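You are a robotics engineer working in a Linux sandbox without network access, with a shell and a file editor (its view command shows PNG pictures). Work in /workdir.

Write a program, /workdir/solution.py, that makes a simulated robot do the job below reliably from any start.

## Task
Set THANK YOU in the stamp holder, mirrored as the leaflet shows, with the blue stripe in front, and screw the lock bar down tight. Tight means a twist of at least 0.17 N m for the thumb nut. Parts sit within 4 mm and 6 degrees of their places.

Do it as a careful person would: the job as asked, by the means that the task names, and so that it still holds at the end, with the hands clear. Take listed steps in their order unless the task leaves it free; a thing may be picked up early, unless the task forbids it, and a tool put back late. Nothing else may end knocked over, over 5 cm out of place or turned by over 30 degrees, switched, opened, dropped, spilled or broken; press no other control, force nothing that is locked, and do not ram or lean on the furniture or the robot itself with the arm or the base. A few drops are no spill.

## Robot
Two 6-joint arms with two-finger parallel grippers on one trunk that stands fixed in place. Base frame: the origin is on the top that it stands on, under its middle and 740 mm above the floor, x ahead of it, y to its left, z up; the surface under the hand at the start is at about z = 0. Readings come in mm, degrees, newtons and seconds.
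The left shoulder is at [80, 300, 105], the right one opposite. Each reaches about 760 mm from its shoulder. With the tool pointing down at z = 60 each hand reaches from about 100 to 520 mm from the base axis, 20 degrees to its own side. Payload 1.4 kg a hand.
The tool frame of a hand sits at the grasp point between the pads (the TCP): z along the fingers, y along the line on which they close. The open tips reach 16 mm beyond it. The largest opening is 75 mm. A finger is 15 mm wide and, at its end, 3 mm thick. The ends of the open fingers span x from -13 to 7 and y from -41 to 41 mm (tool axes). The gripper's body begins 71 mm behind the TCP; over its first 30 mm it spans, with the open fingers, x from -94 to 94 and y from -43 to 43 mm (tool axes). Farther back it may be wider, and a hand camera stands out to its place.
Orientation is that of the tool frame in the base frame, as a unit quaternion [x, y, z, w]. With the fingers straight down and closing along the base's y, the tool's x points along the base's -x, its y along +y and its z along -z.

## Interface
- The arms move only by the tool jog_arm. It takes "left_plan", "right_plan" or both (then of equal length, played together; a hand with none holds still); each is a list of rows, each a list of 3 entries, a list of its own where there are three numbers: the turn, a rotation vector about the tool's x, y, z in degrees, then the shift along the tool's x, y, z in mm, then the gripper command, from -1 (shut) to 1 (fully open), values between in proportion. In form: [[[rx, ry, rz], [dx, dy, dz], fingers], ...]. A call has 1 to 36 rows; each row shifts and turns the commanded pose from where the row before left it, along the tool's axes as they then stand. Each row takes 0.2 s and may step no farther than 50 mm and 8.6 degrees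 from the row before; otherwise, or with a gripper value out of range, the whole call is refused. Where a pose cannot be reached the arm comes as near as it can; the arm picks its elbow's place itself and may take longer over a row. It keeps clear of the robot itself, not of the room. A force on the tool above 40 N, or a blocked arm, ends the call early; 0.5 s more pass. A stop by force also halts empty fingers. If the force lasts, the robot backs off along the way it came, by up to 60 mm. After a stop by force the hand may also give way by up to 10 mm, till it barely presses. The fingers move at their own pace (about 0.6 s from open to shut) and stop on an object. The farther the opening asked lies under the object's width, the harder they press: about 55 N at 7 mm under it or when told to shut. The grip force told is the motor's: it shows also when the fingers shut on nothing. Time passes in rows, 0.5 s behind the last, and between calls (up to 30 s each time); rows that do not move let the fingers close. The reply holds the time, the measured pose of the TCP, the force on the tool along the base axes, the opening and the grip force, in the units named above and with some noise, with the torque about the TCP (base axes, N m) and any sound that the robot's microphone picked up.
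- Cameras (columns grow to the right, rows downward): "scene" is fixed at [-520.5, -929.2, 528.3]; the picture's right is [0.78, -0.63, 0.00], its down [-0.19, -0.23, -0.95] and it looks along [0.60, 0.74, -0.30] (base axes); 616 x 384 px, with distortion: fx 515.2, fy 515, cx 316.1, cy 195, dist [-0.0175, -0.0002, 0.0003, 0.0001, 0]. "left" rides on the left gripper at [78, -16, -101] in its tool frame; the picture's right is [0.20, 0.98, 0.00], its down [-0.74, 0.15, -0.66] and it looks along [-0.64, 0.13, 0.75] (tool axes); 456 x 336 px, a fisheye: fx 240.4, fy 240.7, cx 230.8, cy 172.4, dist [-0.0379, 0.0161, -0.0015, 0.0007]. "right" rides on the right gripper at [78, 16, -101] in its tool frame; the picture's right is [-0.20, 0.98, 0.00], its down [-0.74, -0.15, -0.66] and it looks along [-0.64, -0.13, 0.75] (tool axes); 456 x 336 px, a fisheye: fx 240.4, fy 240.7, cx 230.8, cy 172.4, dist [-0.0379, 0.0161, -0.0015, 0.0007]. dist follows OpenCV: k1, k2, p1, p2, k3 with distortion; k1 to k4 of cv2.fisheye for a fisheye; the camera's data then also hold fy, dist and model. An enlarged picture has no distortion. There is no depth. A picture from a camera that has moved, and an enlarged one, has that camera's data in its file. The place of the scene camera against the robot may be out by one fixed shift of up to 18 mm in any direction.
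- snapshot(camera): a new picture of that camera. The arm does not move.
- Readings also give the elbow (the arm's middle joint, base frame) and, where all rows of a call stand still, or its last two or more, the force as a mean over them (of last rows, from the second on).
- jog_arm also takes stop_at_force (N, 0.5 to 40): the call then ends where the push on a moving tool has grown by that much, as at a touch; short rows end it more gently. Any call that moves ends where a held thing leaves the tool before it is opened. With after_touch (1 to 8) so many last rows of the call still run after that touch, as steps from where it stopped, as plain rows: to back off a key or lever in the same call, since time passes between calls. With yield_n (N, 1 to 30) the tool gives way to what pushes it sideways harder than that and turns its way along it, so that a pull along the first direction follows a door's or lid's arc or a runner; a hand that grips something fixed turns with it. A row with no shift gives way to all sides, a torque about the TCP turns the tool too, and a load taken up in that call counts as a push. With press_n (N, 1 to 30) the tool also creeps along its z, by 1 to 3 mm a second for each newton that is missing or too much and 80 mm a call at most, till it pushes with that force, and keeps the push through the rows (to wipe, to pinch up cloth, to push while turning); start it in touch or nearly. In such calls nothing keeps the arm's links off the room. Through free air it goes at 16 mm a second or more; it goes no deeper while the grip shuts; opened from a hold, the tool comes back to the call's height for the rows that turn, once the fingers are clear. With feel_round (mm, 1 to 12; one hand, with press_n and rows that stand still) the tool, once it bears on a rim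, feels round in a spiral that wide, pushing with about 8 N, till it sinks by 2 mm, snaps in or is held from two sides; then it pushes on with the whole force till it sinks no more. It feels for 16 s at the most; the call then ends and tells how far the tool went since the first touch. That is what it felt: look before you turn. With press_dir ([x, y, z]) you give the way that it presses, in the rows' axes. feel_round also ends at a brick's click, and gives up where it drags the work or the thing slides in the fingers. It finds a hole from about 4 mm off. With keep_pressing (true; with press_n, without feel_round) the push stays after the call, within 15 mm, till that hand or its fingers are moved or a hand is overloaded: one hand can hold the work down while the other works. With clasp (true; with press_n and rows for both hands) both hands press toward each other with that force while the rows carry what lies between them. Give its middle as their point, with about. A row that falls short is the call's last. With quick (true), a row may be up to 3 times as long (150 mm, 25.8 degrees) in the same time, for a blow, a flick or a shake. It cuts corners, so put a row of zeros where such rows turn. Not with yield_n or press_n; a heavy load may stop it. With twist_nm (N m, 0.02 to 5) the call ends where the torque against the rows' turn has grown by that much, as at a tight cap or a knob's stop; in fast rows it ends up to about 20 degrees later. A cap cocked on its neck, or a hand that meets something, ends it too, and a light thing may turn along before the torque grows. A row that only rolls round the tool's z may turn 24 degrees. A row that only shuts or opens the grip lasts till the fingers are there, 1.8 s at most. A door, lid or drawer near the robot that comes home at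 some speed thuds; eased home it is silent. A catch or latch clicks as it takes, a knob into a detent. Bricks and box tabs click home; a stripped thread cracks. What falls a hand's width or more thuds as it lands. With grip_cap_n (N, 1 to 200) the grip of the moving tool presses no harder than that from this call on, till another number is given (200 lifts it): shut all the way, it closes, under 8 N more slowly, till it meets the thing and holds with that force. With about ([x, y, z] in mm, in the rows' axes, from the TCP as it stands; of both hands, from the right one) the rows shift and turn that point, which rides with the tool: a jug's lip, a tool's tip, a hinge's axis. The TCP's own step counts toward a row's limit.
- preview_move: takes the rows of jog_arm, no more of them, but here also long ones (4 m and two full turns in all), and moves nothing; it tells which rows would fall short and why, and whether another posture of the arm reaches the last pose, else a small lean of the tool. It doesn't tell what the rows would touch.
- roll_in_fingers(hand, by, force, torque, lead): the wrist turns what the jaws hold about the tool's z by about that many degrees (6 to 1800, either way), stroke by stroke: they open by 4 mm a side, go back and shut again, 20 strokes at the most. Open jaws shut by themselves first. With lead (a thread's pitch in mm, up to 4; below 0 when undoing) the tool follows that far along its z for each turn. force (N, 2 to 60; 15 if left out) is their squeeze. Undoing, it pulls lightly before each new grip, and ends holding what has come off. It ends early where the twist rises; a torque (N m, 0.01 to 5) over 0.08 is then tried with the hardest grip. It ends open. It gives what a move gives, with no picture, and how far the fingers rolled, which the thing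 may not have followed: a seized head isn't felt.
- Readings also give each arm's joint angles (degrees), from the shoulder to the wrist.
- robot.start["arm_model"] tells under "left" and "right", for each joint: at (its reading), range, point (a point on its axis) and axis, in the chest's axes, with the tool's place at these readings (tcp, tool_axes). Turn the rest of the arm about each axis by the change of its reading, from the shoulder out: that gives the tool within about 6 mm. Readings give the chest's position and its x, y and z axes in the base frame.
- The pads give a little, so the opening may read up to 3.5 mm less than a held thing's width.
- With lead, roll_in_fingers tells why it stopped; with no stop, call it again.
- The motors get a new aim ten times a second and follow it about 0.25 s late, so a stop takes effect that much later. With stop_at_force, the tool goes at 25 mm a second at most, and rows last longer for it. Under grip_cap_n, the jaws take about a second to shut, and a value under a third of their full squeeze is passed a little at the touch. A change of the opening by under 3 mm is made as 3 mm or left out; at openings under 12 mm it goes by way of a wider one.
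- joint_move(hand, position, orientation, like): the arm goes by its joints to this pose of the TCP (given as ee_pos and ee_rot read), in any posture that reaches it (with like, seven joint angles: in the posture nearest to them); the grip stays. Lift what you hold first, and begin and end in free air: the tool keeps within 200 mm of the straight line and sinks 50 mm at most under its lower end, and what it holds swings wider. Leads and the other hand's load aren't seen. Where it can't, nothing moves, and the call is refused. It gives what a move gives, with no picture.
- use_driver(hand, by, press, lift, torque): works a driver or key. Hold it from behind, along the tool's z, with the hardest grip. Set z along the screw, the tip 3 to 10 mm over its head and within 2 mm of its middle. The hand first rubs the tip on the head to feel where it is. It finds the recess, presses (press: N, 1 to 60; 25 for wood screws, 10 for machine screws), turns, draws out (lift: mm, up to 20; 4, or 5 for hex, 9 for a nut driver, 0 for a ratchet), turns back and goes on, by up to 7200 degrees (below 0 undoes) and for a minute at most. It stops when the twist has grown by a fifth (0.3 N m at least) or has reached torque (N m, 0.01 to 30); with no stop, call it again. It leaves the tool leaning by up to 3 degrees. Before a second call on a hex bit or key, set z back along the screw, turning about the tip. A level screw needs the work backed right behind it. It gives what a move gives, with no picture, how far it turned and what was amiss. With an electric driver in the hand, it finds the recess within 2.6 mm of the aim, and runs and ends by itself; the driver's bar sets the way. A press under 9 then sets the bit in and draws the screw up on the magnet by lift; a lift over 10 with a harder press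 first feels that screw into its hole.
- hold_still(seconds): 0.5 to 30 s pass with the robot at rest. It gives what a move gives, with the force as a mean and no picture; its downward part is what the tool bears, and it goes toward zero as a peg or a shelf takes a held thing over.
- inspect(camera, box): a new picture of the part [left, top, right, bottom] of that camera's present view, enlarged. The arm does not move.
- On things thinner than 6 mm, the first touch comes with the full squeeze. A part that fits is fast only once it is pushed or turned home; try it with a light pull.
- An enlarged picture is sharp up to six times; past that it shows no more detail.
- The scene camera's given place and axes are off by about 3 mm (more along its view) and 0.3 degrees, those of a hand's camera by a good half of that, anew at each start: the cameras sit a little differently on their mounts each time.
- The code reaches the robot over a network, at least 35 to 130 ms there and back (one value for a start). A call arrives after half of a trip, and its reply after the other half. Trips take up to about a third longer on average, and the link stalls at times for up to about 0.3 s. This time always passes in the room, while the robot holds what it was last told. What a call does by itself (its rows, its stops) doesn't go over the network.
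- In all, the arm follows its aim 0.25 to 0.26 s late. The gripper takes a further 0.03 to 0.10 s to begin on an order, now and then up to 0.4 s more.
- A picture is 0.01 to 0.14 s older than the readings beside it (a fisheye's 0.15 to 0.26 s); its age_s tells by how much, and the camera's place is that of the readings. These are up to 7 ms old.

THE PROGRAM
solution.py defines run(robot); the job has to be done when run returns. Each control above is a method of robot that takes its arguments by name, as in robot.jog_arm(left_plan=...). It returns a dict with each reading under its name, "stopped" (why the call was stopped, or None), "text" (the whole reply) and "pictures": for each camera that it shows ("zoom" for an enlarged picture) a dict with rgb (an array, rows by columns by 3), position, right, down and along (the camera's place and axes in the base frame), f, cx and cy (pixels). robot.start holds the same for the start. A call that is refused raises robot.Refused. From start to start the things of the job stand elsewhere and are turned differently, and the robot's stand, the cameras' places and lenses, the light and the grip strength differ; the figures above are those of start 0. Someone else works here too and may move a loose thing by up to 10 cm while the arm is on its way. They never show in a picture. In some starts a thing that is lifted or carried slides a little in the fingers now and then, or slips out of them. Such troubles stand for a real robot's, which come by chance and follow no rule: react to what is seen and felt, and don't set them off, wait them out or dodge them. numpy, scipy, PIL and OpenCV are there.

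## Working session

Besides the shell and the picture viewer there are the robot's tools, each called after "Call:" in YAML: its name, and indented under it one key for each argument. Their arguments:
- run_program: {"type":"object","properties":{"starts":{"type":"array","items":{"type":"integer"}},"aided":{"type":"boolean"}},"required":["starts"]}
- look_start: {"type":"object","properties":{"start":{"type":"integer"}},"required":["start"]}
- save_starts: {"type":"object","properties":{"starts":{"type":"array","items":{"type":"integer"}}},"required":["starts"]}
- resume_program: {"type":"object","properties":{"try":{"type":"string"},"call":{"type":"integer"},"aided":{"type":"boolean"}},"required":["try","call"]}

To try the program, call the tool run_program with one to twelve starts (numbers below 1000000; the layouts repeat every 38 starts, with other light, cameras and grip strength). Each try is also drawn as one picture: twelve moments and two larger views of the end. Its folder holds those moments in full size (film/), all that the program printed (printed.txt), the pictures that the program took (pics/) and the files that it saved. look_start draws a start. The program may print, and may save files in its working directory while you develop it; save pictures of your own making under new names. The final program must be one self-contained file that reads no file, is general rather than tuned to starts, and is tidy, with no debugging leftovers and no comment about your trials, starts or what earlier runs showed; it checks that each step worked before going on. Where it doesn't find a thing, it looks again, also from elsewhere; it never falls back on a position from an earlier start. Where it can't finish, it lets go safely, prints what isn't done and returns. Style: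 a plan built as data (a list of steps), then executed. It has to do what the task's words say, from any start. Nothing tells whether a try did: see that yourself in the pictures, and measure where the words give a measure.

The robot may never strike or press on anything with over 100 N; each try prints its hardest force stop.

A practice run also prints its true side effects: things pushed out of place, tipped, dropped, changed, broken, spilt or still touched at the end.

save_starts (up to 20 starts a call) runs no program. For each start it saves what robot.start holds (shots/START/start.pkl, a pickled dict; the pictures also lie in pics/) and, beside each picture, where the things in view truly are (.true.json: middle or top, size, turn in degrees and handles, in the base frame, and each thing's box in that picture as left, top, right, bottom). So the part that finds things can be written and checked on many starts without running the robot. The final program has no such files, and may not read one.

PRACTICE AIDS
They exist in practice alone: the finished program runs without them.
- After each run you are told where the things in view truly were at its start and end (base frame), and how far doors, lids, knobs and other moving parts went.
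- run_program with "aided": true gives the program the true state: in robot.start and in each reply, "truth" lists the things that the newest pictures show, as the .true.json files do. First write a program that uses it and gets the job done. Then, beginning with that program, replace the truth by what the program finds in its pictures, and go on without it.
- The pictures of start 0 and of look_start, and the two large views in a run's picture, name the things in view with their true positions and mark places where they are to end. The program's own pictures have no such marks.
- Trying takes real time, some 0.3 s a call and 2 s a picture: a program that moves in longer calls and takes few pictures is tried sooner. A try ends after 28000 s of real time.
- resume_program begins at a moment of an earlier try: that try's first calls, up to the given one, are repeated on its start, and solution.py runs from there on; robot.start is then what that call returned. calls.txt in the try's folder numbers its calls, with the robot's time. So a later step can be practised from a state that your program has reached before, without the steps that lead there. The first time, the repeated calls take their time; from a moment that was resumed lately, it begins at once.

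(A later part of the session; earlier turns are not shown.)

Call:
run_program:
  starts: [58,79,38,43,44,46,49,50,52,53,54,56]
  aided: true

```text
start 58: the program ran to its end; ended at 3235 s after 1803 calls; force stops 0; side effects: none; picture: runs/044_start58/film.png
truly, at the start (base frame, mm): stamp holder middle [363.0, 42.0, 21.0], turned -81.0 degrees; letter t block middle [499.0, 74.0, 17.0], turned -141.0 degrees; letter h block middle [341.0, 180.0, 17.0], turned -109.0 degrees; letter a block middle [318.0, -122.0, 17.0], turned -170.0 degrees; letter n block middle [451.0, -184.0, 17.0], turned 131.0 degrees; letter k block middle [225.0, 231.0, 17.0], turned 7.0 degrees; heart block middle [100.0, 4.0, 17.0], turned 55.0 degrees; letter y block middle [166.0, -26.0, 17.0], turned 94.0 degrees; letter o block middle [187.0, 86.0, 17.0], turned 160.0 degrees; letter u block middle [462.0, 152.0, 17.0], turned 127.0 degrees; heart block middle [490.0, 221.0, 17.0], turned -69.0 degrees; lock bar middle [456.0, 35.0, 6.0], turned -93.0 degrees; thumb nut middle [255.0, 103.0, 7.0], turned -65.0 degrees; thumb nut middle [398.0, -185.0, 7.0], turned 133.0 degrees; lantern post middle [435.0, -383.0, 80.0], turned 90.0 degrees; letter v block middle [325.0, 265.0, 17.0], turned -89.0 degrees
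truly, at the end (base frame, mm): stamp holder middle [363.0, 42.0, 21.0], turned -81.0 degrees; letter t block middle [394.0, 7.0, 29.0], turned -81.0 degrees; letter h block middle [391.0, 27.0, 29.0], turned 99.0 degrees; letter a block middle [388.0, 47.0, 29.0], turned -82.0 degrees; letter n block middle [385.0, 66.0, 29.0], turned -81.0 degrees; letter k block middle [382.0, 86.0, 29.0], turned -81.0 degrees; heart block middle [339.0, 80.0, 29.0], turned -81.0 degrees; letter y block middle [348.0, 19.0, 29.0], turned -81.0 degrees; letter o block middle [345.0, 39.0, 29.0], turned -81.0 degrees; letter u block middle [342.0, 60.0, 29.0], turned -81.0 degrees; heart block middle [351.0, -1.0, 29.0], turned -81.0 degrees; lock bar middle [367.0, 42.0, 24.0], turned -81.0 degrees; thumb nut middle [356.0, 112.0, 36.0], turned -91.0 degrees; thumb nut middle [377.0, -27.0, 36.0], turned 61.0 degrees; pink mailer middle [112.0, 690.0, 2.0], turned -90.0 degrees; pink mailer back wall middle [203.0, 690.0, 2.0], turned to -0.0 degrees (shut 90.0, open 0.0)
truly, parts that move: pink mailer front wall turns from 90 (shut) to 0 (open) degrees: 0 at the start, 0 to 0 on the way, 0 at the end; pink mailer right back ear turns from 90 (shut) to 0 (open) degrees: 0 at the start, 0 to 0 on the way, 0 at the end; pink mailer right outer wall turns from 90 (shut) to 0 (open) degrees: -0 at the start, -0 to -0 on the way, -0 at the end; pink mailer right wall top turns from 90 (shut) to 0 (open) degrees: 0 at the start, 0 to 0 on the way, 0 at the end; pink mailer right lid wing turns from 90 (shut) to 0 (open) degrees: 0 at the start, 0 to 0 on the way, 0 at the end; pink mailer back wall turns from 90 (shut) to 0 (open) degrees: -0 at the start, -0 to -0 on the way, -0 at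 the end; pink mailer right inner wall turns from 90 (shut) to 0 (open) degrees: 0 at the start, 0 to 0 on the way, 0 at the end
THANK YOU is set and the lock bar is tight.

start 79: the program ran to its end; ended at 2724 s after 1550 calls; force stops 0; side effects: none; picture: runs/044_start79/film.png
truly, at the start (base frame, mm): stamp holder middle [309.0, 106.0, 21.0], turned -90.0 degrees; letter t block middle [427.0, 7.0, 17.0], turned -112.0 degrees; letter h block middle [453.0, 381.0, 17.0], turned 100.0 degrees; letter a block middle [527.0, -131.0, 17.0], turned -157.0 degrees; letter n block middle [254.0, 299.0, 17.0], turned -129.0 degrees; letter k block middle [414.0, 147.0, 17.0], turned -45.0 degrees; heart block middle [216.0, 124.0, 17.0], turned 103.0 degrees; letter o block middle [234.0, 245.0, 17.0], turned -7.0 degrees; letter u block middle [371.0, -75.0, 17.0], turned -94.0 degrees; heart block middle [286.0, -25.0, 17.0], turned 6.0 degrees; lock bar middle [478.0, 193.0, 6.0], turned 102.0 degrees; thumb nut middle [169.0, 178.0, 7.0], turned 13.0 degrees; lantern post middle [434.0, -286.0, 80.0], turned 90.0 degrees; lantern post middle [435.0, -341.0, 80.0], turned 90.0 degrees; lantern post middle [434.0, -380.0, 80.0], turned 0.0 degrees; doily panel middle [285.0, -311.0, 59.0], turned 0.0 degrees
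truly, at the end (base frame, mm): stamp holder middle [309.0, 106.0, 21.0], turned -90.0 degrees; letter k block middle [334.0, 145.0, 29.0], turned -91.0 degrees; heart block middle [290.0, 66.0, 29.0], turned -90.0 degrees; heart block middle [291.0, 146.0, 29.0], turned -90.0 degrees; lock bar middle [312.0, 105.0, 24.0], turned 89.0 degrees; thumb nut middle [313.0, 176.0, 36.0], turned -114.0 degrees; thumb nut middle [312.0, 36.0, 36.0], turned 106.0 degrees; doily panel middle [285.0, -425.0, 59.0], turned 0.0 degrees; doily panel middle [285.0, -387.0, 59.0], turned 0.0 degrees; doily panel middle [285.0, -349.0, 59.0], turned 0.0 degrees; panel rack middle [285.0, -365.0, 10.0], turned -90.0 degrees; lantern post middle [434.0, -428.0, 80.0], turned -90.0 degrees; doily panel middle [285.0, -311.0, 59.0], turned 0.0 degrees; lantern post middle [434.0, -380.0, 80.0], turned 0.0 degrees
truly, parts that move: pink mailer right lid wing turns from 90 (shut) to 0 (open) degrees: 0 at the start, 0 to 0 on the way, 0 at the end; pink mailer lid turns from 90 (shut) to 0 (open) degrees: -0 at the start, -0 to -0 on the way, -0 at the end; pink mailer tuck flap turns from 90 (shut) to 0 (open) degrees: -0 at the start, -0 to -0 on the way, -0 at the end; pink mailer right inner wall turns from 90 (shut) to 0 (open) degrees: 0 at the start, 0 to 0 on the way, 0 at the end; pink mailer right wall top turns from 90 (shut) to 0 (open) degrees: 0 at the start, 0 to 0 on the way, 0 at the end; pink mailer right outer wall turns from 90 (shut) to 0 (open) degrees: -0 at the start, -0 to -0 on the way, -0 at the end; pink mailer right back ear turns from 90 (shut) to 0 (open) degrees: 0 at the start, 0 to 0 on the way, 0 at the end
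THANK YOU is set and the lock bar is tight.

start 38: the program ran to its end; ended at 3133 s after 1791 calls; force stops 0; side effects: none; picture: runs/044_start38/film.png
truly, at the start (base frame, mm): stamp holder middle [281.0, -29.0, 21.0], turned -105.0 degrees; letter t block middle [376.0, -195.0, 17.0], turned 177.0 degrees; letter h block middle [194.0, 128.0, 17.0], turned -5.0 degrees; letter a block middle [337.0, -156.0, 17.0], turned 85.0 degrees; letter n block middle [267.0, 137.0, 17.0], turned 168.0 degrees; letter k block middle [423.0, 110.0, 17.0], turned 116.0 degrees; heart block middle [161.0, 195.0, 17.0], turned -11.0 degrees; letter y block middle [176.0, 33.0, 17.0], turned -17.0 degrees; letter o block middle [410.0, -335.0, 17.0], turned 3.0 degrees; letter u block middle [241.0, 293.0, 17.0], turned -25.0 degrees; heart block middle [294.0, -188.0, 17.0], turned 23.0 degrees; lock bar middle [392.0, -84.0, 6.0], turned -92.0 degrees; thumb nut middle [62.0, -64.0, 7.0], turned 60.0 degrees; lantern post middle [385.0, -433.0, 80.0], turned 90.0 degrees; letter e block middle [275.0, -295.0, 17.0], turned -87.0 degrees; letter v block middle [275.0, 215.0, 17.0], turned -89.0 degrees
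truly, at the end (base frame, mm): stamp holder middle [281.0, -29.0, 21.0], turned -106.0 degrees; letter t block middle [294.0, -75.0, 29.0], turned -106.0 degrees; letter h block middle [299.0, -56.0, 29.0], turned 74.0 degrees; letter k block middle [316.0, 2.0, 29.0], turned -106.0 degrees; heart block middle [274.0, 15.0, 29.0], turned -106.0 degrees; letter y block middle [258.0, -44.0, 29.0], turned -106.0 degrees; letter o block middle [263.0, -25.0, 29.0], turned 74.0 degrees; letter u block middle [268.0, -6.0, 29.0], turned -106.0 degrees; heart block middle [252.0, -63.0, 29.0], turned -106.0 degrees; lock bar middle [284.0, -30.0, 24.0], turned -106.0 degrees; thumb nut middle [303.0, 37.0, 36.0], turned 76.0 degrees; thumb nut middle [265.0, -97.0, 36.0], turned -112.0 degrees; pink mailer back wall middle [153.0, 640.0, 2.0], turned to -0.0 degrees (shut 90.0, open 0.0); doily panel middle [235.0, -575.0, 59.0], turned 0.0 degrees; pink mailer middle [62.0, 640.0, 2.0], turned -90.0 degrees; pink mailer left outer wall middle [62.0, 765.0, 2.0], turned to -0.0 degrees (shut 90.0, open 0.0)
truly, parts that move: pink mailer left outer wall turns from 90 (shut) to 0 (open) degrees: -0 at the start, -0 to -0 on the way, -0 at the end; pink mailer right lid wing turns from 90 (shut) to 0 (open) degrees: 0 at the start, 0 to 0 on the way, 0 at the end; pink mailer back wall turns from 90 (shut) to 0 (open) degrees: -0 at the start, -0 to -0 on the way, -0 at the end; pink mailer left back ear turns from 90 (shut) to 0 (open) degrees: 0 at the start, 0 to 0 on the way, 0 at the end
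THANK YOU is set and the lock bar is tight.

start 43: the program ran to its end; ended at 2377 s after 1788 calls; force stops 0; side effects: none; picture: runs/044_start43/film.png
truly, at the start (base frame, mm): stamp holder middle [336.0, 10.0, 21.0], turned -90.0 degrees; letter h block middle [406.0, 232.0, 17.0], turned -45.0 degrees; letter a block middle [414.0, -26.0, 17.0], turned 106.0 degrees; letter n block middle [247.0, -47.0, 17.0], turned 43.0 degrees; letter k block middle [406.0, 181.0, 17.0], turned -93.0 degrees; heart block middle [240.0, 202.0, 17.0], turned 87.0 degrees; letter y block middle [209.0, -133.0, 17.0], turned -167.0 degrees; letter o block middle [47.0, -94.0, 17.0], turned -5.0 degrees; letter u block middle [201.0, -5.0, 17.0], turned 119.0 degrees; heart block middle [285.0, 194.0, 17.0], turned 97.0 degrees; lock bar middle [455.0, 10.0, 6.0], turned -88.0 degrees; thumb nut middle [276.0, -138.0, 7.0], turned -131.0 degrees; thumb nut middle [355.0, -144.0, 7.0], turned 127.0 degrees; lantern post middle [435.0, -383.0, 80.0], turned 90.0 degrees; letter v block middle [325.0, 265.0, 17.0], turned -89.0 degrees; letter e block middle [325.0, -245.0, 17.0], turned -87.0 degrees
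truly, at the end (base frame, mm): pink mailer right inner wall middle [112.0, 496.0, 2.0], turned to 0.0 degrees (shut 90.0, open 0.0); pink mailer right front ear middle [23.0, 574.0, 2.0], turned to -0.0 degrees (shut 90.0, open 0.0)
truly, parts that move: pink mailer back wall turns from 90 (shut) to 0 (open) degrees: -0 at the start, -0 to -0 on the way, -0 at the end; pink mailer front wall turns from 90 (shut) to 0 (open) degrees: 0 at the start, 0 to 0 on the way, 0 at the end; pink mailer right back ear turns from 90 (shut) to 0 (open) degrees: 0 at the start, 0 to 0 on the way, 0 at the end; pink mailer right outer wall turns from 90 (shut) to 0 (open) degrees: -0 at the start, -0 to -0 on the way, -0 at the end; pink mailer right lid wing turns from 90 (shut) to 0 (open) degrees: 0 at the start, 0 to 0 on the way, 0 at the end; pink mailer right inner wall turns from 90 (shut) to 0 (open) degrees: 0 at the start, 0 to 0 on the way, 0 at the end; pink mailer right wall top turns from 90 (shut) to 0 (open) degrees: 0 at the start, 0 to 0 on the way, 0 at the end; pink mailer right front ear turns from 90 (shut) to 0 (open) degrees: -0 at the start, -0 to -0 on the way, -0 at the end
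Not done: set the left heart; check both rows; put the lock bar on; get the lock bar down onto the r

start 44: the program ran to its end; ended at 2495 s after 1392 calls; force stops 0; side effects: stamp block e was pushed out of place; picture: runs/044_start44/film.png
truly, at the start (base frame, mm): stamp holder middle [258.0, 47.0, 21.0], turned -89.0 degrees; letter t block middle [0.0, -124.0, 17.0], turned 81.0 degrees; letter h block middle [149.0, 14.0, 17.0], turned -124.0 degrees; letter a block middle [300.0, -125.0, 17.0], turned -64.0 degrees; letter k block middle [127.0, 183.0, 17.0], turned 51.0 degrees; heart block middle [203.0, 336.0, 17.0], turned 75.0 degrees; letter y block middle [135.0, 66.0, 17.0], turned 124.0 degrees; letter o block middle [99.0, -46.0, 17.0], turned 161.0 degrees; letter u block middle [210.0, 170.0, 17.0], turned -158.0 degrees; heart block middle [387.0, 148.0, 17.0], turned -153.0 degrees; lock bar middle [373.0, 22.0, 6.0], turned -103.0 degrees; thumb nut middle [25.0, -79.0, 7.0], turned 39.0 degrees; thumb nut middle [316.0, -198.0, 7.0], turned -121.0 degrees; lantern post middle [335.0, -383.0, 80.0], turned 90.0 degrees; lantern post middle [335.0, -431.0, 80.0], turned 90.0 degrees; letter v block middle [225.0, 265.0, 17.0], turned -89.0 degrees
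truly, at the end (base frame, mm): stamp holder middle [257.0, 47.0, 21.0], turned -89.0 degrees; letter t block middle [283.0, 6.0, 29.0], turned -89.0 degrees; letter h block middle [283.0, 26.0, 29.0], turned -89.0 degrees; letter a block middle [283.0, 46.0, 29.0], turned -89.0 degrees; letter n block middle [282.0, 67.0, 29.0], turned 91.0 degrees; letter k block middle [282.0, 87.0, 29.0], turned -89.0 degrees; heart block middle [238.0, 87.0, 29.0], turned -89.0 degrees; letter y block middle [240.0, 26.0, 29.0], turned -89.0 degrees; letter o block middle [239.0, 46.0, 29.0], turned 91.0 degrees; letter u block middle [239.0, 66.0, 29.0], turned -89.0 degrees; heart block middle [240.0, 6.0, 29.0], turned -89.0 degrees; lock bar middle [261.0, 47.0, 24.0], turned -89.0 degrees; thumb nut middle [259.0, 117.0, 36.0], turned 136.0 degrees; thumb nut middle [262.0, -23.0, 36.0], turned 45.0 degrees; pink mailer back wall middle [103.0, 690.0, 2.0], turned to -0.0 degrees (shut 90.0, open 0.0); doily panel middle [185.0, -525.0, 59.0], turned 0.0 degrees
truly, parts that move: pink mailer back wall turns from 90 (shut) to 0 (open) degrees: -0 at the start, -0 to -0 on the way, -0 at the end; pink mailer lid turns from 90 (shut) to 0 (open) degrees: -0 at the start, -0 to -0 on the way, -0 at the end; pink mailer right back ear turns from 90 (shut) to 0 (open) degrees: 0 at the start, 0 to 0 on the way, 0 at the end; pink mailer right lid wing turns from 90 (shut) to 0 (open) degrees: 0 at the start, 0 to 0 on the way, 0 at the end
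THANK YOU is set and the lock bar is tight.

start 46: the program ran to its end; ended at 2720 s after 1413 calls; force stops 0; side effects: none; picture: runs/044_start46/film.png
truly, at the start (base frame, mm): stamp holder middle [292.0, -26.0, 21.0], turned -100.0 degrees; letter t block middle [170.0, -18.0, 17.0], turned 173.0 degrees; letter h block middle [107.0, -130.0, 17.0], turned -31.0 degrees; letter a block middle [244.0, -208.0, 17.0], turned 91.0 degrees; letter n block middle [125.0, -72.0, 17.0], turned 117.0 degrees; letter k block middle [189.0, -68.0, 17.0], turned -37.0 degrees; heart block middle [78.0, -23.0, 17.0], turned 135.0 degrees; letter y block middle [288.0, -165.0, 17.0], turned 174.0 degrees; letter u block middle [373.0, 125.0, 17.0], turned 15.0 degrees; heart block middle [283.0, 173.0, 17.0], turned -50.0 degrees; lock bar middle [414.0, -139.0, 6.0], turned -99.0 degrees; thumb nut middle [198.0, 76.0, 7.0], turned 71.0 degrees; thumb nut middle [329.0, -352.0, 7.0], turned 60.0 degrees; lantern post middle [385.0, -433.0, 80.0], turned 90.0 degrees; letter e block middle [275.0, -295.0, 17.0], turned -87.0 degrees; letter v block middle [275.0, 215.0, 17.0], turned -89.0 degrees
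truly, at the end (base frame, mm): stamp holder middle [291.0, -25.0, 21.0], turned -100.0 degrees; letter t block middle [310.0, -70.0, 29.0], turned -100.0 degrees; letter h block middle [313.0, -50.0, 29.0], turned 80.0 degrees; letter a block middle [316.0, -30.0, 29.0], turned -100.0 degrees; letter n block middle [320.0, -10.0, 29.0], turned 80.0 degrees; letter k block middle [323.0, 9.0, 29.0], turned -100.0 degrees; heart block middle [280.0, 17.0, 29.0], turned -99.0 degrees; letter y block middle [271.0, -43.0, 29.0], turned -99.0 degrees; letter o block middle [273.0, -23.0, 29.0], turned 80.0 degrees; letter u block middle [277.0, -3.0, 29.0], turned -100.0 degrees; heart block middle [267.0, -62.0, 29.0], turned -100.0 degrees; lock bar middle [295.0, -26.0, 24.0], turned -100.0 degrees; thumb nut middle [307.0, 43.0, 36.0], turned -9.0 degrees; pink mailer back wall middle [153.0, 640.0, 2.0], turned to -0.0 degrees (shut 90.0, open 0.0); pink mailer middle [62.0, 640.0, 2.0], turned -90.0 degrees; doily panel middle [235.0, -575.0, 59.0], turned 0.0 degrees
truly, parts that move: pink mailer back wall turns from 90 (shut) to 0 (open) degrees: -0 at the start, -0 to -0 on the way, -0 at the end; pink mailer right lid wing turns from 90 (shut) to 0 (open) degrees: 0 at the start, 0 to 0 on the way, 0 at the end
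THANK YOU is set and the lock bar is tight.

start 49: the program ran to its end; ended at 2781 s after 1515 calls; force stops 0; side effects: none; picture: runs/044_start49/film.png
truly, at the start (base frame, mm): stamp holder middle [337.0, -3.0, 21.0], turned -86.0 degrees; letter t block middle [386.0, -133.0, 17.0], turned -68.0 degrees; letter h block middle [361.0, 218.0, 17.0], turned -124.0 degrees; letter a block middle [468.0, -195.0, 17.0], turned 42.0 degrees; letter n block middle [234.0, -18.0, 17.0], turned -44.0 degrees; letter k block middle [176.0, 242.0, 17.0], turned -129.0 degrees; heart block middle [129.0, 136.0, 17.0], turned 14.0 degrees; letter y block middle [260.0, -125.0, 17.0], turned 6.0 degrees; letter o block middle [182.0, -117.0, 17.0], turned 39.0 degrees; letter u block middle [427.0, -22.0, 17.0], turned 150.0 degrees; heart block middle [202.0, 109.0, 17.0], turned 38.0 degrees; lock bar middle [480.0, -38.0, 6.0], turned -97.0 degrees; thumb nut middle [321.0, 163.0, 7.0], turned 141.0 degrees; thumb nut middle [143.0, -14.0, 7.0], turned -13.0 degrees; lantern post middle [435.0, -383.0, 80.0], turned 90.0 degrees; letter v block middle [325.0, 265.0, 17.0], turned -89.0 degrees
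truly, at the end (base frame, mm): stamp holder middle [337.0, -3.0, 21.0], turned -86.0 degrees; letter t block middle [365.0, -42.0, 29.0], turned -86.0 degrees; letter h block middle [363.0, -22.0, 29.0], turned 94.0 degrees; letter a block middle [362.0, -2.0, 29.0], turned -86.0 degrees; letter n block middle [361.0, 18.0, 29.0], turned -86.0 degrees; letter k block middle [359.0, 39.0, 29.0], turned -86.0 degrees; heart block middle [321.0, -45.0, 29.0], turned -86.0 degrees; letter y block middle [320.0, -25.0, 29.0], turned -86.0 degrees; letter o block middle [319.0, -5.0, 29.0], turned 94.0 degrees; letter u block middle [318.0, 15.0, 29.0], turned -86.0 degrees; heart block middle [316.0, 35.0, 29.0], turned -86.0 degrees; lock bar middle [340.0, -2.0, 24.0], turned 94.0 degrees; thumb nut middle [336.0, 67.0, 36.0], turned 98.0 degrees; thumb nut middle [345.0, -72.0, 36.0], turned -118.0 degrees; pink mailer middle [112.0, 690.0, 2.0], turned -90.0 degrees; pink mailer back wall middle [203.0, 690.0, 2.0], turned to -0.0 degrees (shut 90.0, open 0.0)
truly, parts that move: pink mailer back wall turns from 90 (shut) to 0 (open) degrees: -0 at the start, -0 to -0 on the way, -0 at the end; pink mailer right outer wall turns from 90 (shut) to 0 (open) degrees: -0 at the start, -0 to -0 on the way, -0 at the end; pink mailer right inner wall turns from 90 (shut) to 0 (open) degrees: 0 at the start, 0 to 0 on the way, 0 at the end; pink mailer right back ear turns from 90 (shut) to 0 (open) degrees: 0 at the start, 0 to 0 on the way, 0 at the end; pink mailer right lid wing turns from 90 (shut) to 0 (open) degrees: 0 at the start, 0 to 0 on the way, 0 at the end
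THANK YOU is set and the lock bar is tight.

start 50: the program ran to its end; ended at 2798 s after 1466 calls; force stops 0; side effects: none; picture: runs/044_start50/film.png
truly, at the start (base frame, mm): stamp holder middle [352.0, 41.0, 21.0], turned -98.0 degrees; letter t block middle [434.0, -82.0, 17.0], turned 98.0 degrees; letter h block middle [256.0, 168.0, 17.0], turned 8.0 degrees; letter a block middle [173.0, -105.0, 17.0], turned 105.0 degrees; letter n block middle [466.0, 187.0, 17.0], turned -47.0 degrees; letter k block middle [290.0, -93.0, 17.0], turned -175.0 degrees; heart block middle [173.0, 56.0, 17.0], turned 94.0 degrees; letter y block middle [332.0, -192.0, 17.0], turned 28.0 degrees; letter o block middle [413.0, -230.0, 17.0], turned -158.0 degrees; letter u block middle [232.0, 69.0, 17.0], turned -37.0 degrees; heart block middle [408.0, 174.0, 17.0], turned 160.0 degrees; lock bar middle [475.0, 41.0, 6.0], turned 97.0 degrees; thumb nut middle [285.0, -150.0, 7.0], turned 90.0 degrees; thumb nut middle [208.0, -54.0, 7.0], turned 129.0 degrees; lantern post middle [435.0, -383.0, 80.0], turned 90.0 degrees; letter v block middle [325.0, 265.0, 17.0], turned -89.0 degrees
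truly, at the end (base frame, mm): stamp holder middle [352.0, 41.0, 21.0], turned -99.0 degrees; letter t block middle [371.0, -3.0, 29.0], turned -99.0 degrees; letter h block middle [374.0, 17.0, 29.0], turned -99.0 degrees; letter a block middle [376.0, 38.0, 29.0], turned -99.0 degrees; letter n block middle [380.0, 58.0, 29.0], turned -99.0 degrees; letter k block middle [383.0, 78.0, 29.0], turned -99.0 degrees; heart block middle [340.0, 84.0, 29.0], turned -99.0 degrees; letter y block middle [331.0, 24.0, 29.0], turned -99.0 degrees; letter o block middle [334.0, 44.0, 29.0], turned 81.0 degrees; letter u block middle [337.0, 64.0, 29.0], turned -99.0 degrees; heart block middle [328.0, 4.0, 29.0], turned -99.0 degrees; lock bar middle [355.0, 40.0, 24.0], turned 81.0 degrees; thumb nut middle [366.0, 110.0, 36.0], turned -175.0 degrees; thumb nut middle [345.0, -29.0, 36.0], turned -108.0 degrees; pink mailer middle [112.0, 690.0, 2.0], turned -90.0 degrees; pink mailer back wall middle [203.0, 690.0, 2.0], turned to -0.0 degrees (shut 90.0, open 0.0)
truly, parts that move: pink mailer back wall turns from 90 (shut) to 0 (open) degrees: -0 at the start, -0 to -0 on the way, -0 at the end; pink mailer right back ear turns from 90 (shut) to 0 (open) degrees: 0 at the start, 0 to 0 on the way, 0 at the end; pink mailer right outer wall turns from 90 (shut) to 0 (open) degrees: -0 at the start, -0 to -0 on the way, -0 at the end; pink mailer right lid wing turns from 90 (shut) to 0 (open) degrees: 0 at the start, 0 to 0 on the way, 0 at the end
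THANK YOU is set and the lock bar is tight.

start 52: the program ran to its end; ended at 2774 s after 1495 calls; force stops 0; side effects: none; picture: runs/044_start52/film.png
truly, at the start (base frame, mm): stamp holder middle [236.0, 10.0, 21.0], turned -90.0 degrees; letter t block middle [267.0, -121.0, 17.0], turned -160.0 degrees; letter h block middle [126.0, 139.0, 17.0], turned -150.0 degrees; letter a block middle [290.0, -169.0, 17.0], turned 106.0 degrees; letter n block middle [278.0, 248.0, 17.0], turned 66.0 degrees; letter k block middle [235.0, 308.0, 17.0], turned -176.0 degrees; heart block middle [381.0, 227.0, 17.0], turned -96.0 degrees; letter y block middle [389.0, -161.0, 17.0], turned -135.0 degrees; letter o block middle [83.0, -77.0, 17.0], turned -123.0 degrees; heart block middle [172.0, -168.0, 17.0], turned -123.0 degrees; lock bar middle [355.0, -20.0, 6.0], turned -81.0 degrees; thumb nut middle [381.0, 108.0, 7.0], turned 144.0 degrees; thumb nut middle [206.0, -115.0, 7.0], turned 63.0 degrees; lantern post middle [335.0, -383.0, 80.0], turned 90.0 degrees; lantern post middle [335.0, -431.0, 80.0], turned 90.0 degrees; letter v block middle [225.0, 265.0, 17.0], turned -89.0 degrees
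truly, at the end (base frame, mm): stamp holder middle [236.0, 10.0, 21.0], turned -89.0 degrees; letter t block middle [262.0, -30.0, 29.0], turned -89.0 degrees; letter h block middle [261.0, -10.0, 29.0], turned 91.0 degrees; letter a block middle [261.0, 10.0, 29.0], turned -89.0 degrees; letter n block middle [261.0, 31.0, 29.0], turned -89.0 degrees; letter k block middle [261.0, 51.0, 29.0], turned -90.0 degrees; heart block middle [218.0, -31.0, 29.0], turned -89.0 degrees; letter y block middle [218.0, -10.0, 29.0], turned -89.0 degrees; letter o block middle [218.0, 10.0, 29.0], turned -89.0 degrees; letter u block middle [218.0, 30.0, 29.0], turned -89.0 degrees; heart block middle [218.0, 51.0, 29.0], turned -89.0 degrees; lock bar middle [240.0, 10.0, 24.0], turned -89.0 degrees; thumb nut middle [239.0, 80.0, 36.0], turned 84.0 degrees; thumb nut middle [240.0, -60.0, 36.0], turned -70.0 degrees; pink mailer back wall middle [103.0, 690.0, 2.0], turned to -0.0 degrees (shut 90.0, open 0.0); pink mailer lid middle [191.0, 690.0, 2.0], turned to -0.0 degrees (shut 90.0, open 0.0)
truly, parts that move: pink mailer back wall turns from 90 (shut) to 0 (open) degrees: -0 at the start, -0 to -0 on the way, -0 at the end; pink mailer lid turns from 90 (shut) to 0 (open) degrees: -0 at the start, -0 to -0 on the way, -0 at the end; pink mailer right back ear turns from 90 (shut) to 0 (open) degrees: 0 at the start, 0 to 0 on the way, 0 at the end; pink mailer right lid wing turns from 90 (shut) to 0 (open) degrees: 0 at the start, 0 to 0 on the way, 0 at the end
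THANK YOU is set and the lock bar is tight.

start 53: the program ran to its end; ended at 2469 s after 1650 calls; force stops 0; side effects: none; picture: runs/044_start53/film.png
truly, at the start (base frame, mm): stamp holder middle [345.0, 6.0, 21.0], turned -92.0 degrees; letter t block middle [376.0, 145.0, 17.0], turned 111.0 degrees; letter h block middle [196.0, 179.0, 17.0], turned 8.0 degrees; letter a block middle [481.0, 26.0, 17.0], turned -171.0 degrees; letter n block middle [440.0, 172.0, 17.0], turned 27.0 degrees; letter k block middle [269.0, 281.0, 17.0], turned 95.0 degrees; heart block middle [495.0, 142.0, 17.0], turned -41.0 degrees; letter y block middle [491.0, -123.0, 17.0], turned -100.0 degrees; letter o block middle [394.0, -166.0, 17.0], turned 62.0 degrees; letter u block middle [129.0, 31.0, 17.0], turned 87.0 degrees; heart block middle [323.0, 218.0, 17.0], turned -121.0 degrees; lock bar middle [440.0, 42.0, 6.0], turned -93.0 degrees; thumb nut middle [192.0, 64.0, 7.0], turned -57.0 degrees; thumb nut middle [224.0, -107.0, 7.0], turned -163.0 degrees; lantern post middle [435.0, -383.0, 80.0], turned 90.0 degrees; letter v block middle [325.0, 265.0, 17.0], turned -89.0 degrees
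truly, at the end (base frame, mm): stamp holder middle [346.0, 6.0, 21.0], turned -92.0 degrees; letter t block middle [370.0, -36.0, 29.0], turned -92.0 degrees; letter h block middle [370.0, -16.0, 29.0], turned -92.0 degrees; letter a block middle [371.0, 4.0, 29.0], turned -92.0 degrees; letter n block middle [371.0, 25.0, 29.0], turned -92.0 degrees; letter k block middle [373.0, 45.0, 31.0], turned -92.0 degrees; heart block middle [324.0, -34.0, 31.0], turned -92.0 degrees; letter y block middle [325.0, -14.0, 31.0], turned -92.0 degrees; letter o block middle [326.0, 6.0, 31.0], turned 88.0 degrees; letter u block middle [326.0, 26.0, 31.0], turned -92.0 degrees; heart block middle [328.0, 46.0, 29.0], turned -92.0 degrees; lock bar middle [349.0, 6.0, 24.0], turned -92.0 degrees; thumb nut middle [52.0, -35.0, 13.0], turned -13.0 degrees; thumb nut middle [347.0, -64.0, 42.0], turned 128.0 degrees; pink mailer middle [112.0, 690.0, 2.0], turned -90.0 degrees; pink mailer back wall middle [203.0, 690.0, 2.0], turned to -0.0 degrees (shut 90.0, open 0.0)
truly, parts that move: pink mailer back wall turns from 90 (shut) to 0 (open) degrees: -0 at the start, -0 to -0 on the way, -0 at the end; pink mailer right back ear turns from 90 (shut) to 0 (open) degrees: 0 at the start, 0 to 0 on the way, 0 at the end; pink mailer right outer wall turns from 90 (shut) to 0 (open) degrees: -0 at the start, -0 to -0 on the way, -0 at the end; pink mailer right lid wing turns from 90 (shut) to 0 (open) degrees: 0 at the start, 0 to 0 on the way, 0 at the end; pink mailer right inner wall turns from 90 (shut) to 0 (open) degrees: 0 at the start, 0 to 0 on the way, 0 at the end; pink mailer lid turns from 90 (shut) to 0 (open) degrees: -0 at the start, -0 to -0 on the way, -0 at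 the end
Not done: put the left nut on; tighten the right nut; tighten the left nut

start 54: the program ran to its end; ended at 2969 s after 1656 calls; force stops 0; side effects: none; picture: runs/044_start54/film.png
truly, at the start (base frame, mm): stamp holder middle [345.0, 94.0, 21.0], turned -91.0 degrees; letter t block middle [262.0, 164.0, 17.0], turned 118.0 degrees; letter h block middle [177.0, 60.0, 17.0], turned -13.0 degrees; letter a block middle [138.0, -28.0, 17.0], turned 149.0 degrees; letter n block middle [287.0, 227.0, 17.0], turned -103.0 degrees; letter k block middle [336.0, 259.0, 17.0], turned 126.0 degrees; heart block middle [227.0, 289.0, 17.0], turned 90.0 degrees; letter y block middle [260.0, -31.0, 17.0], turned -139.0 degrees; letter o block middle [208.0, -44.0, 17.0], turned -113.0 degrees; letter u block middle [123.0, 135.0, 17.0], turned 125.0 degrees; heart block middle [493.0, 46.0, 17.0], turned 148.0 degrees; lock bar middle [450.0, 164.0, 6.0], turned -67.0 degrees; thumb nut middle [177.0, 161.0, 7.0], turned -100.0 degrees; thumb nut middle [487.0, -99.0, 7.0], turned 16.0 degrees; letter v block middle [325.0, 315.0, 17.0], turned -89.0 degrees; letter e block middle [325.0, -195.0, 17.0], turned -87.0 degrees
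truly, at the end (base frame, mm): stamp holder middle [344.0, 94.0, 21.0], turned -90.0 degrees; letter t block middle [369.0, 53.0, 29.0], turned -90.0 degrees; letter h block middle [369.0, 73.0, 29.0], turned -90.0 degrees; letter a block middle [369.0, 93.0, 29.0], turned -90.0 degrees; letter n block middle [369.0, 114.0, 29.0], turned -91.0 degrees; letter k block middle [369.0, 134.0, 29.0], turned -90.0 degrees; heart block middle [326.0, 134.0, 29.0], turned -90.0 degrees; letter y block middle [325.0, 73.0, 29.0], turned -90.0 degrees; letter o block middle [326.0, 93.0, 29.0], turned -90.0 degrees; letter u block middle [326.0, 114.0, 29.0], turned -90.0 degrees; heart block middle [325.0, 53.0, 29.0], turned -90.0 degrees; lock bar middle [347.0, 94.0, 24.0], turned -90.0 degrees; thumb nut middle [347.0, 24.0, 36.0], turned 154.0 degrees; thumb nut middle [348.0, 164.0, 36.0], turned 141.0 degrees; pink mailer right outer wall middle [112.0, 615.0, 2.0], turned to -0.0 degrees (shut 90.0, open 0.0); pink mailer right back ear middle [201.0, 624.0, 2.0], turned to 0.0 degrees (shut 90.0, open 0.0)
truly, parts that move: pink mailer right outer wall turns from 90 (shut) to 0 (open) degrees: -0 at the start, -0 to -0 on the way, -0 at the end; pink mailer right back ear turns from 90 (shut) to 0 (open) degrees: 0 at the start, 0 to 0 on the way, 0 at the end; pink mailer right inner wall turns from 90 (shut) to 0 (open) degrees: 0 at the start, 0 to 0 on the way, 0 at the end; pink mailer right lid wing turns from 90 (shut) to 0 (open) degrees: 0 at the start, 0 to 0 on the way, 0 at the end; pink mailer right wall top turns from 90 (shut) to 0 (open) degrees: 0 at the start, 0 to 0 on the way, 0 at the end
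THANK YOU is set and the lock bar is tight.

start 56: the program ran to its end; ended at 3084 s after 1913 calls; force stops 0; side effects: none; picture: runs/044_start56/film.png
truly, at the start (base frame, mm): stamp holder middle [315.0, 69.0, 21.0], turned 89.0 degrees; letter t block middle [333.0, -101.0, 17.0], turned 122.0 degrees; letter h block middle [134.0, 294.0, 17.0], turned 32.0 degrees; letter n block middle [270.0, 199.0, 17.0], turned 26.0 degrees; letter k block middle [260.0, 320.0, 17.0], turned -111.0 degrees; heart block middle [202.0, 111.0, 17.0], turned 153.0 degrees; letter y block middle [281.0, -72.0, 17.0], turned -81.0 degrees; letter o block middle [379.0, -213.0, 17.0], turned -141.0 degrees; letter u block middle [245.0, -132.0, 17.0], turned -113.0 degrees; heart block middle [169.0, 196.0, 17.0], turned 34.0 degrees; lock bar middle [440.0, -50.0, 6.0], turned -114.0 degrees; thumb nut middle [450.0, -191.0, 7.0], turned 158.0 degrees; thumb nut middle [556.0, -183.0, 7.0], turned 4.0 degrees; lantern post middle [435.0, -383.0, 80.0], turned 90.0 degrees; letter v block middle [325.0, 265.0, 17.0], turned -89.0 degrees; letter e block middle [325.0, -245.0, 17.0], turned -87.0 degrees
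truly, at the end (base frame, mm): stamp holder middle [313.0, 72.0, 21.0], turned -100.0 degrees; letter t block middle [331.0, 27.0, 29.0], turned -100.0 degrees; letter h block middle [334.0, 47.0, 29.0], turned 80.0 degrees; letter a block middle [338.0, 66.0, 29.0], turned -100.0 degrees; letter n block middle [342.0, 86.0, 29.0], turned -100.0 degrees; letter k block middle [345.0, 106.0, 29.0], turned -100.0 degrees; letter o block middle [295.0, 74.0, 29.0], turned -100.0 degrees; letter u block middle [299.0, 94.0, 29.0], turned -100.0 degrees; heart block middle [303.0, 115.0, 29.0], turned -100.0 degrees; lock bar middle [317.0, 72.0, 24.0], turned -100.0 degrees; thumb nut middle [329.0, 140.0, 36.0], turned 84.0 degrees; pink mailer middle [112.0, 690.0, 2.0], turned -90.0 degrees; pink mailer back wall middle [203.0, 690.0, 2.0], turned to -0.0 degrees (shut 90.0, open 0.0); pink mailer right outer wall middle [112.0, 565.0, 2.0], turned to -0.0 degrees (shut 90.0, open 0.0); pink mailer right back ear middle [201.0, 574.0, 2.0], turned to 0.0 degrees (shut 90.0, open 0.0); doily panel middle [285.0, -525.0, 59.0], turned 0.0 degrees
truly, parts that move: pink mailer back wall turns from 90 (shut) to 0 (open) degrees: -0 at the start, -0 to -0 on the way, -0 at the end; pink mailer right outer wall turns from 90 (shut) to 0 (open) degrees: -0 at the start, -0 to -0 on the way, -0 at the end; pink mailer right back ear turns from 90 (shut) to 0 (open) degrees: 0 at the start, 0 to 0 on the way, 0 at the end; pink mailer right wall top turns from 90 (shut) to 0 (open) degrees: 0 at the start, 0 to 0 on the way, 0 at the end; pink mailer right lid wing turns from 90 (shut) to 0 (open) degrees: 0 at the start, 0 to 0 on the way, 0 at the end; pink mailer right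 inner wall turns from 90 (shut) to 0 (open) degrees: 0 at the start, 0 to 0 on the way, 0 at the end
THANK YOU is set and the lock bar is tight.
```

```bash
cd /workdir && cat > dev/drops.sh <<'EOF'
for d in "$@"; do echo "#### $d"; grep -E "DROPPED|STRAY|pinch|retrieved|BUG|^[a-z].*: |NOT THERE" $d/out.txt | grep -v "it slipped out" | sed -E 's/ +/ /g' | cut -c1-150 | head -${N:-24}; done
EOF
N=18 sh dev/drops.sh runs/044_start{58,79,38,46,49,50}; grep -l BUG runs/044_*/out.txt
```

```text
#### runs/044_start58
DROPPED A TRUE a[-27 23 24 y86 t90]
 325 471 STRAY block [-25.3 21.6 26.2] t97 fit 0.88 TRUE a[-27 23 24 y86 t90]
 325 471 pinch left [ 0. 0. 8.8 25.1 22.9 -43.2] w 22
 349 540 retrieved TRUE 
 354 545 NOT THERE A
 385 578 STRAY block none fit 0.00 TRUE 
 385 578 retrieved TRUE 
set A: its place on the table is taken
set A: stopped in row 9 (left hand): the held thing left the tool; the commanded pose is now the measured one
DROPPED K TRUE k[-42 20 37 y0 t19]
 697 1087 STRAY block [-41.9 21.9 36.9] t18 fit 0.57 TRUE k[-42 20 37 y0 t19]
 697 1087 pinch left [ -0.5 -10. -6.1 44.8 21.7 -53.6] w 25
 723 1153 retrieved TRUE 
DROPPED Y TRUE y[18 -22 29 y0 t0]
 878 1392 STRAY block [ 19.3 -18.5 29.1] t167 fit 0.74 TRUE y[18 -22 29 y0 t0]
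 878 1392 pinch left [ -0. -0. -96.2 -19.2 -18.5 -40.1] w 21
 902 1461 retrieved TRUE 
1207 2032 NOT THERE fallen nut
#### runs/044_start79
DROPPED T TRUE 
DROPPED heart TRUE heart[67 -20 29 y179 t111]
 614 954 STRAY block [ 66.8 -19.1 29.2] t57 fit 1.00 TRUE heart[67 -20 29 y179 t111]
 614 954 pinch right [ 10.9 18.8 118.4 -69.9 -20.9 -39.6] w 34
 635 1008 retrieved TRUE 
DROPPED heart TRUE heart[39 -22 29 y0 t0]
 833 1321 STRAY block [-106.9 -28.8 16. ] t111 fit 0.95 TRUE heart[39 -22 29 y0 t0]
 833 1321 pinch left [ 0. 0. 179.6 106.9 -28.6 -24. ] w 25
 859 1389 retrieved TRUE heart[39 -22 29 y0 t0]
DROPPED bar TRUE bar[17 4 41 y-177 t68]
1030 1632 STRAY bar [19. 3.6 42.4] t123 fit 0.96 TRUE bar[17 4 41 y-177 t68]
1030 1632 pinch left [ 17.7 -19.9 2.7 -55.2 9.9 -55.6] w 16
1063 1708 retrieved TRUE 
DROPPED nut TRUE nut[70 -0 42 y-147 t0]
put the left nut on: its place on the table is taken
#### runs/044_start38
DROPPED H TRUE h[22 -21 28 y81 t90]
 285 387 STRAY block [ 24. -21.6 28.1] t95 fit 1.01 TRUE h[22 -21 28 y81 t90]
 285 387 pinch left [ -0. -0. -90.8 -24.1 -21.6 -42.1] w 33
 306 437 retrieved TRUE 
DROPPED N TRUE n[-41 19 31 y-180 t88]
 537 805 STRAY block [-41. 17.6 33.1] t93 fit 1.00 TRUE n[-41 19 31 y-180 t88]
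 537 805 pinch right [ 0. 0. 164.1 41.1 17.9 -44.1] w 32
set N: out of reach
 641 983 STRAY block none fit 0.09 TRUE 
 641 983 retrieved TRUE 
DROPPED K TRUE 
 963 1448 STRAY block [-36.8 82.7 21.5] t105 fit 0.87 TRUE 
 963 1448 pinch right [-14. 14.3 -90.1 34.4 82.7 -29.2] w 27
 987 1510 retrieved TRUE 
DROPPED nut TRUE nut[-2 3 44 y173 t120] nut[71 -0 42 y11 t0]
1424 2247 STRAY nut [-2.7 3.4 44.6] t127 fit 1.05 TRUE nut[-2 3 44 y173 t120] nut[71 -0 42 y11 t0]
1424 2247 pinch right [-15.9 -15.6 -89.9 2.6 -1.4 -57.8] w 24
1448 2313 retrieved TRUE nut[71 -0 42 y11 t0]
#### runs/044_start46
DROPPED A TRUE a[54 -27 40 y0 t0]
 295 434 STRAY block [ 54.4 -26.8 39.7] t175 fit 0.67 TRUE a[54 -27 40 y0 t0]
 295 434 pinch left [ -0. 0. -84.9 -54.3 -26.8 -47.7] w 21
 314 488 retrieved TRUE 
DROPPED K TRUE k[-1 -20 27 y-92 t90]
 521 852 STRAY block [ 0.4 -20.1 27.1] t88 fit 1.01 TRUE k[-1 -20 27 y-92 t90]
 521 852 pinch left [ -0. 0. -85. -0.3 -20.1 -38.1] w 32
 542 908 retrieved TRUE 
set K: its place on the table is taken
DROPPED heart TRUE heart[49 -28 40 y0 t0]
 850 1450 STRAY block [ 47.9 -27.3 39.1] t175 fit 0.74 TRUE heart[49 -28 40 y0 t0]
 850 1450 pinch right [ -0. -0. -175. -48. -26.9 -47.1] w 26
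 875 1518 retrieved TRUE 
DROPPED nut TRUE nut[70 1 42 y50 t0]
#### runs/044_start49
DROPPED T TRUE t[17 -18 28 y3 t72]
 237 304 STRAY block [ 18.4 -19. 30.7] t98 fit 0.89 TRUE t[17 -18 28 y3 t72]
 237 304 pinch left [ -0. 0. -101.4 -18.8 -18.9 -38.7] w 27
 258 360 retrieved TRUE 
set T: it did not reach the table
set T: its place on the table is taken
DROPPED N TRUE n[4 -15 29 y0 t68]
 614 974 STRAY block [ 5.3 -16.1 29.7] t101 fit 0.87 TRUE n[4 -15 29 y0 t68]
 614 974 pinch left [ 15.6 -11.2 -70.8 1.5 -13.7 -45.2] w 25
 634 1027 retrieved TRUE 
DROPPED heart TRUE 
DROPPED bar TRUE bar[-37 -16 51 y0 t0]
1057 1730 STRAY bar [-38.1 -13.5 49.3] t159 fit 1.07 TRUE bar[-37 -16 51 y0 t0]
1057 1730 pinch right [ -46.5 18.1 -159.2 50.2 -10.8 -59.5] w 20
1087 1807 retrieved TRUE 
DROPPED nut TRUE nut[85 -3 81 y140 t1]
#### runs/044_start50
 235 366 NOT THERE A
DROPPED O TRUE o[-31 -17 30 y-5 t153]
 483 781 STRAY block [-31.4 -15.7 30. ] t146 fit 0.89 TRUE o[-31 -17 30 y-5 t153]
 483 781 pinch left [ -0. 0. -83.9 30.9 -15.8 -44. ] w 22
 508 846 retrieved TRUE 
DROPPED U TRUE 
 617 1038 NOT THERE fallen block
DROPPED heart TRUE heart[40 -22 29 y0 t0]
 827 1413 NOT THERE fallen block
DROPPED nut TRUE nut[10 23 51 y-115 t15] nut[70 -1 42 y4 t0]
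1124 1962 STRAY nut [ 9. 23.9 51.2] t6 fit 1.11 TRUE nut[10 23 51 y-115 t15] nut[70 -1 42 y4 t0]
1124 1962 pinch left [ 0. 0. 51.2 -8.9 23.7 -62.2] w 25
1153 2036 retrieved TRUE nut[70 -1 42 y4 t0]
```

```bash
cd /workdir && N=30 sh dev/drops.sh runs/044_start{43,53,44}; N=14 sh dev/drops.sh runs/044_start{52,54,56}
```

```text
#### runs/044_start43
DROPPED K TRUE k[15 -16 29 y4 t70]
 383 562 STRAY block [ 16. -16.4 28.8] t112 fit 0.80 TRUE k[15 -16 29 y4 t70]
 383 562 pinch left [ -0. 0. -89.4 -15.5 -16.4 -39.8] w 22
 406 625 retrieved TRUE 
DROPPED Y TRUE 
set Y: stopped in row 6 (left hand): the held thing left the tool; the commanded pose is now the measured one
set Y: its place on the table is taken
set Y: stopped in row 7 (right hand): the held thing left the tool; the commanded pose is now the measured one
 720 1132 STRAY block [ 16.1 -19.1 30.2] t121 fit 0.88 TRUE y[15 -22 30 y1 t60]
 720 1132 pinch right [ -7.8 -7.9 -89.1 -16.2 -20.5 -38.1] w 21
 744 1197 retrieved TRUE 
DROPPED heart TRUE heart[-27 2 52 y0 t45] heart[41 -22 29 y0 t0]
1033 1683 STRAY block none fit 0.36 TRUE heart[-27 2 52 y0 t45] heart[41 -22 29 y0 t0]
1033 1683 retrieved TRUE heart[-27 2 52 y0 t45] heart[41 -22 29 y0 t0]
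1178 1877 STRAY block none fit 0.41 TRUE heart[-27 2 52 y0 t45] heart[41 -22 29 y0 t0]
1178 1877 retrieved TRUE heart[-27 2 52 y0 t45] heart[41 -22 29 y0 t0]
set the left heart: it is nowhere to be seen
1326 2077 STRAY block none fit 0.35 TRUE heart[-27 2 52 y0 t45] heart[41 -22 29 y0 t0]
1326 2077 retrieved TRUE heart[-27 2 52 y0 t45] heart[41 -22 29 y0 t0]
set the left heart: it is nowhere to be seen
set the left heart: out of reach
set the left heart: out of reach
1582 2294 NOT THERE fallen block
1691 2340 STRAY block none fit 0.62 TRUE heart[-27 2 52 y0 t45] heart[41 -22 29 y0 t0]
1691 2340 retrieved TRUE heart[-27 2 52 y0 t45] heart[41 -22 29 y0 t0]
set the left heart: the robot itself is in the way
take the hands away: the robot itself is in the way
take the hands away: the robot itself is in the way
take the hands away: the robot itself is in the way
take the hands away: the robot itself is in the way
#### runs/044_start53
DROPPED T TRUE t[8 -8 28 y100 t90]
 270 376 STRAY block [ 8.2 -6.9 30.8] t88 fit 0.94 TRUE t[8 -8 28 y100 t90]
 270 376 pinch right [ -0. -0. -166.5 -8.2 -6.8 -41.8] w 31
 289 424 retrieved TRUE 
set T: it did not reach the table
DROPPED O TRUE 
set O: the fingers did not get round it
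set O: stopped in row 8 (right hand): the held thing left the tool; the commanded pose is now the measured one
set the left heart: stopped in row 4 (left hand): the held thing left the tool; the commanded pose is now the measured one
DROPPED heart TRUE heart[41 -21 29 y0 t0]
set the left heart: the fingers did not get round it
DROPPED bar TRUE bar[32 1 41 y-1 t12]
1142 1843 STRAY bar [27.9 0.3 38.9] t164 fit 0.85 TRUE bar[32 1 41 y-1 t12]
1142 1843 pinch left [ 1.2 -10. 13.4 -66.1 1. -53.3] w 22
1172 1917 retrieved TRUE 
DROPPED nut TRUE 
put the left nut on: it cannot be got hold of
put the left nut on: it cannot be got hold of
put the left nut on: it cannot be got hold of
put the left nut on: it cannot be got hold of
put the left nut on: it cannot be got hold of
put the left nut on: it cannot be got hold of
#### runs/044_start44
DROPPED H TRUE h[-43 24 40 y0 t0]
 300 391 STRAY block [-42.8 23.7 41.4] t3 fit 0.66 TRUE h[-43 24 40 y0 t0]
 300 391 pinch left [ 0. 0. 1.4 42.8 23.5 -49.4] w 25
 326 457 retrieved TRUE 
DROPPED Y TRUE 
DROPPED heart TRUE heart[56 -1 38 y31 t15]
 794 1245 STRAY block [55.8 -2.2 39.2] t158 fit 0.69 TRUE heart[56 -1 38 y31 t15]
 794 1245 pinch right [ -0. -0. -118.7 -57.2 -1.4 -62.2] w 21
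 818 1310 retrieved TRUE 
DROPPED nut TRUE 
#### runs/044_start52
DROPPED A TRUE a[-28 -18 31 y63 t90]
 310 436 STRAY block [-29.7 -17.2 29.5] t82 fit 0.89 TRUE a[-28 -18 31 y63 t90]
 310 436 pinch right [ 0. 0. 120.1 29.4 -17.4 -43.5] w 33
 331 490 retrieved TRUE 
set A: it did not reach the table
DROPPED Y TRUE 
 571 920 NOT THERE fallen block
set Y: its place on the table is taken
DROPPED U TRUE u[-35 -14 29 y1 t67]
 818 1337 STRAY block [-35.4 -16.5 28.6] t116 fit 0.81 TRUE u[-35 -14 29 y1 t67]
 818 1337 pinch left [ 21.9 -3.3 -75.6 41.4 -11.4 -47. ] w 25
 843 1404 retrieved TRUE 
set U: its place on the table is taken
set the left heart: the fingers did not get round it
#### runs/044_start54
DROPPED A TRUE a[-70 23 30 y63 t133]
 320 456 STRAY block [-70.4 27.2 28. ] t120 fit 0.84 TRUE a[-70 23 30 y63 t133]
 320 456 pinch left [ 15.3 -11.8 -74.4 74. 28.2 -38.4] w 33
 345 521 retrieved TRUE 
set A: its place on the table is taken
DROPPED N TRUE n[-41 18 31 y180 t76]
 572 890 STRAY block [-40. 18.5 31.3] t105 fit 0.92 TRUE n[-41 18 31 y180 t76]
 572 890 pinch left [ 0. -0. 14.8 39.9 19. -42.3] w 27
 599 960 retrieved TRUE 
set U: stopped in row 6 (left hand): the held thing left the tool; the commanded pose is now the measured one
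set U: its place on the table is taken
DROPPED heart TRUE heart[-45 -20 38 y-8 t15]
1011 1629 STRAY block [-45.2 -18.4 35.4] t94 fit 0.65 TRUE heart[-45 -20 38 y-8 t15]
1011 1629 pinch left [ -0. -10. -0.2 47.1 -18.3 -46.2] w 31
#### runs/044_start56
turn the blue stripe to the front: stopped in row 19 (left hand): the held thing left the tool; the commanded pose is now the measured one
set H: out of reach
set H: out of reach
set H: the fingers did not get round it
set H: out of reach
DROPPED A TRUE a[42 -13 31 y0 t76]
set A: it is out of reach
 621 743 STRAY block none fit 0.00 TRUE a[42 -13 31 y0 t76]
 621 743 retrieved TRUE a[42 -13 31 y0 t76]
 778 934 STRAY block [ 40.4 -11.9 34.7] t130 fit 0.91 TRUE a[42 -13 31 y0 t76]
 778 934 pinch left [ -0.5 -29.1 -80.9 -36.5 -15.2 -44.5] w 35
set A: it did not reach the table
 820 1028 NOT THERE fallen block
DROPPED N TRUE n[-29 24 30 y-4 t56]
```

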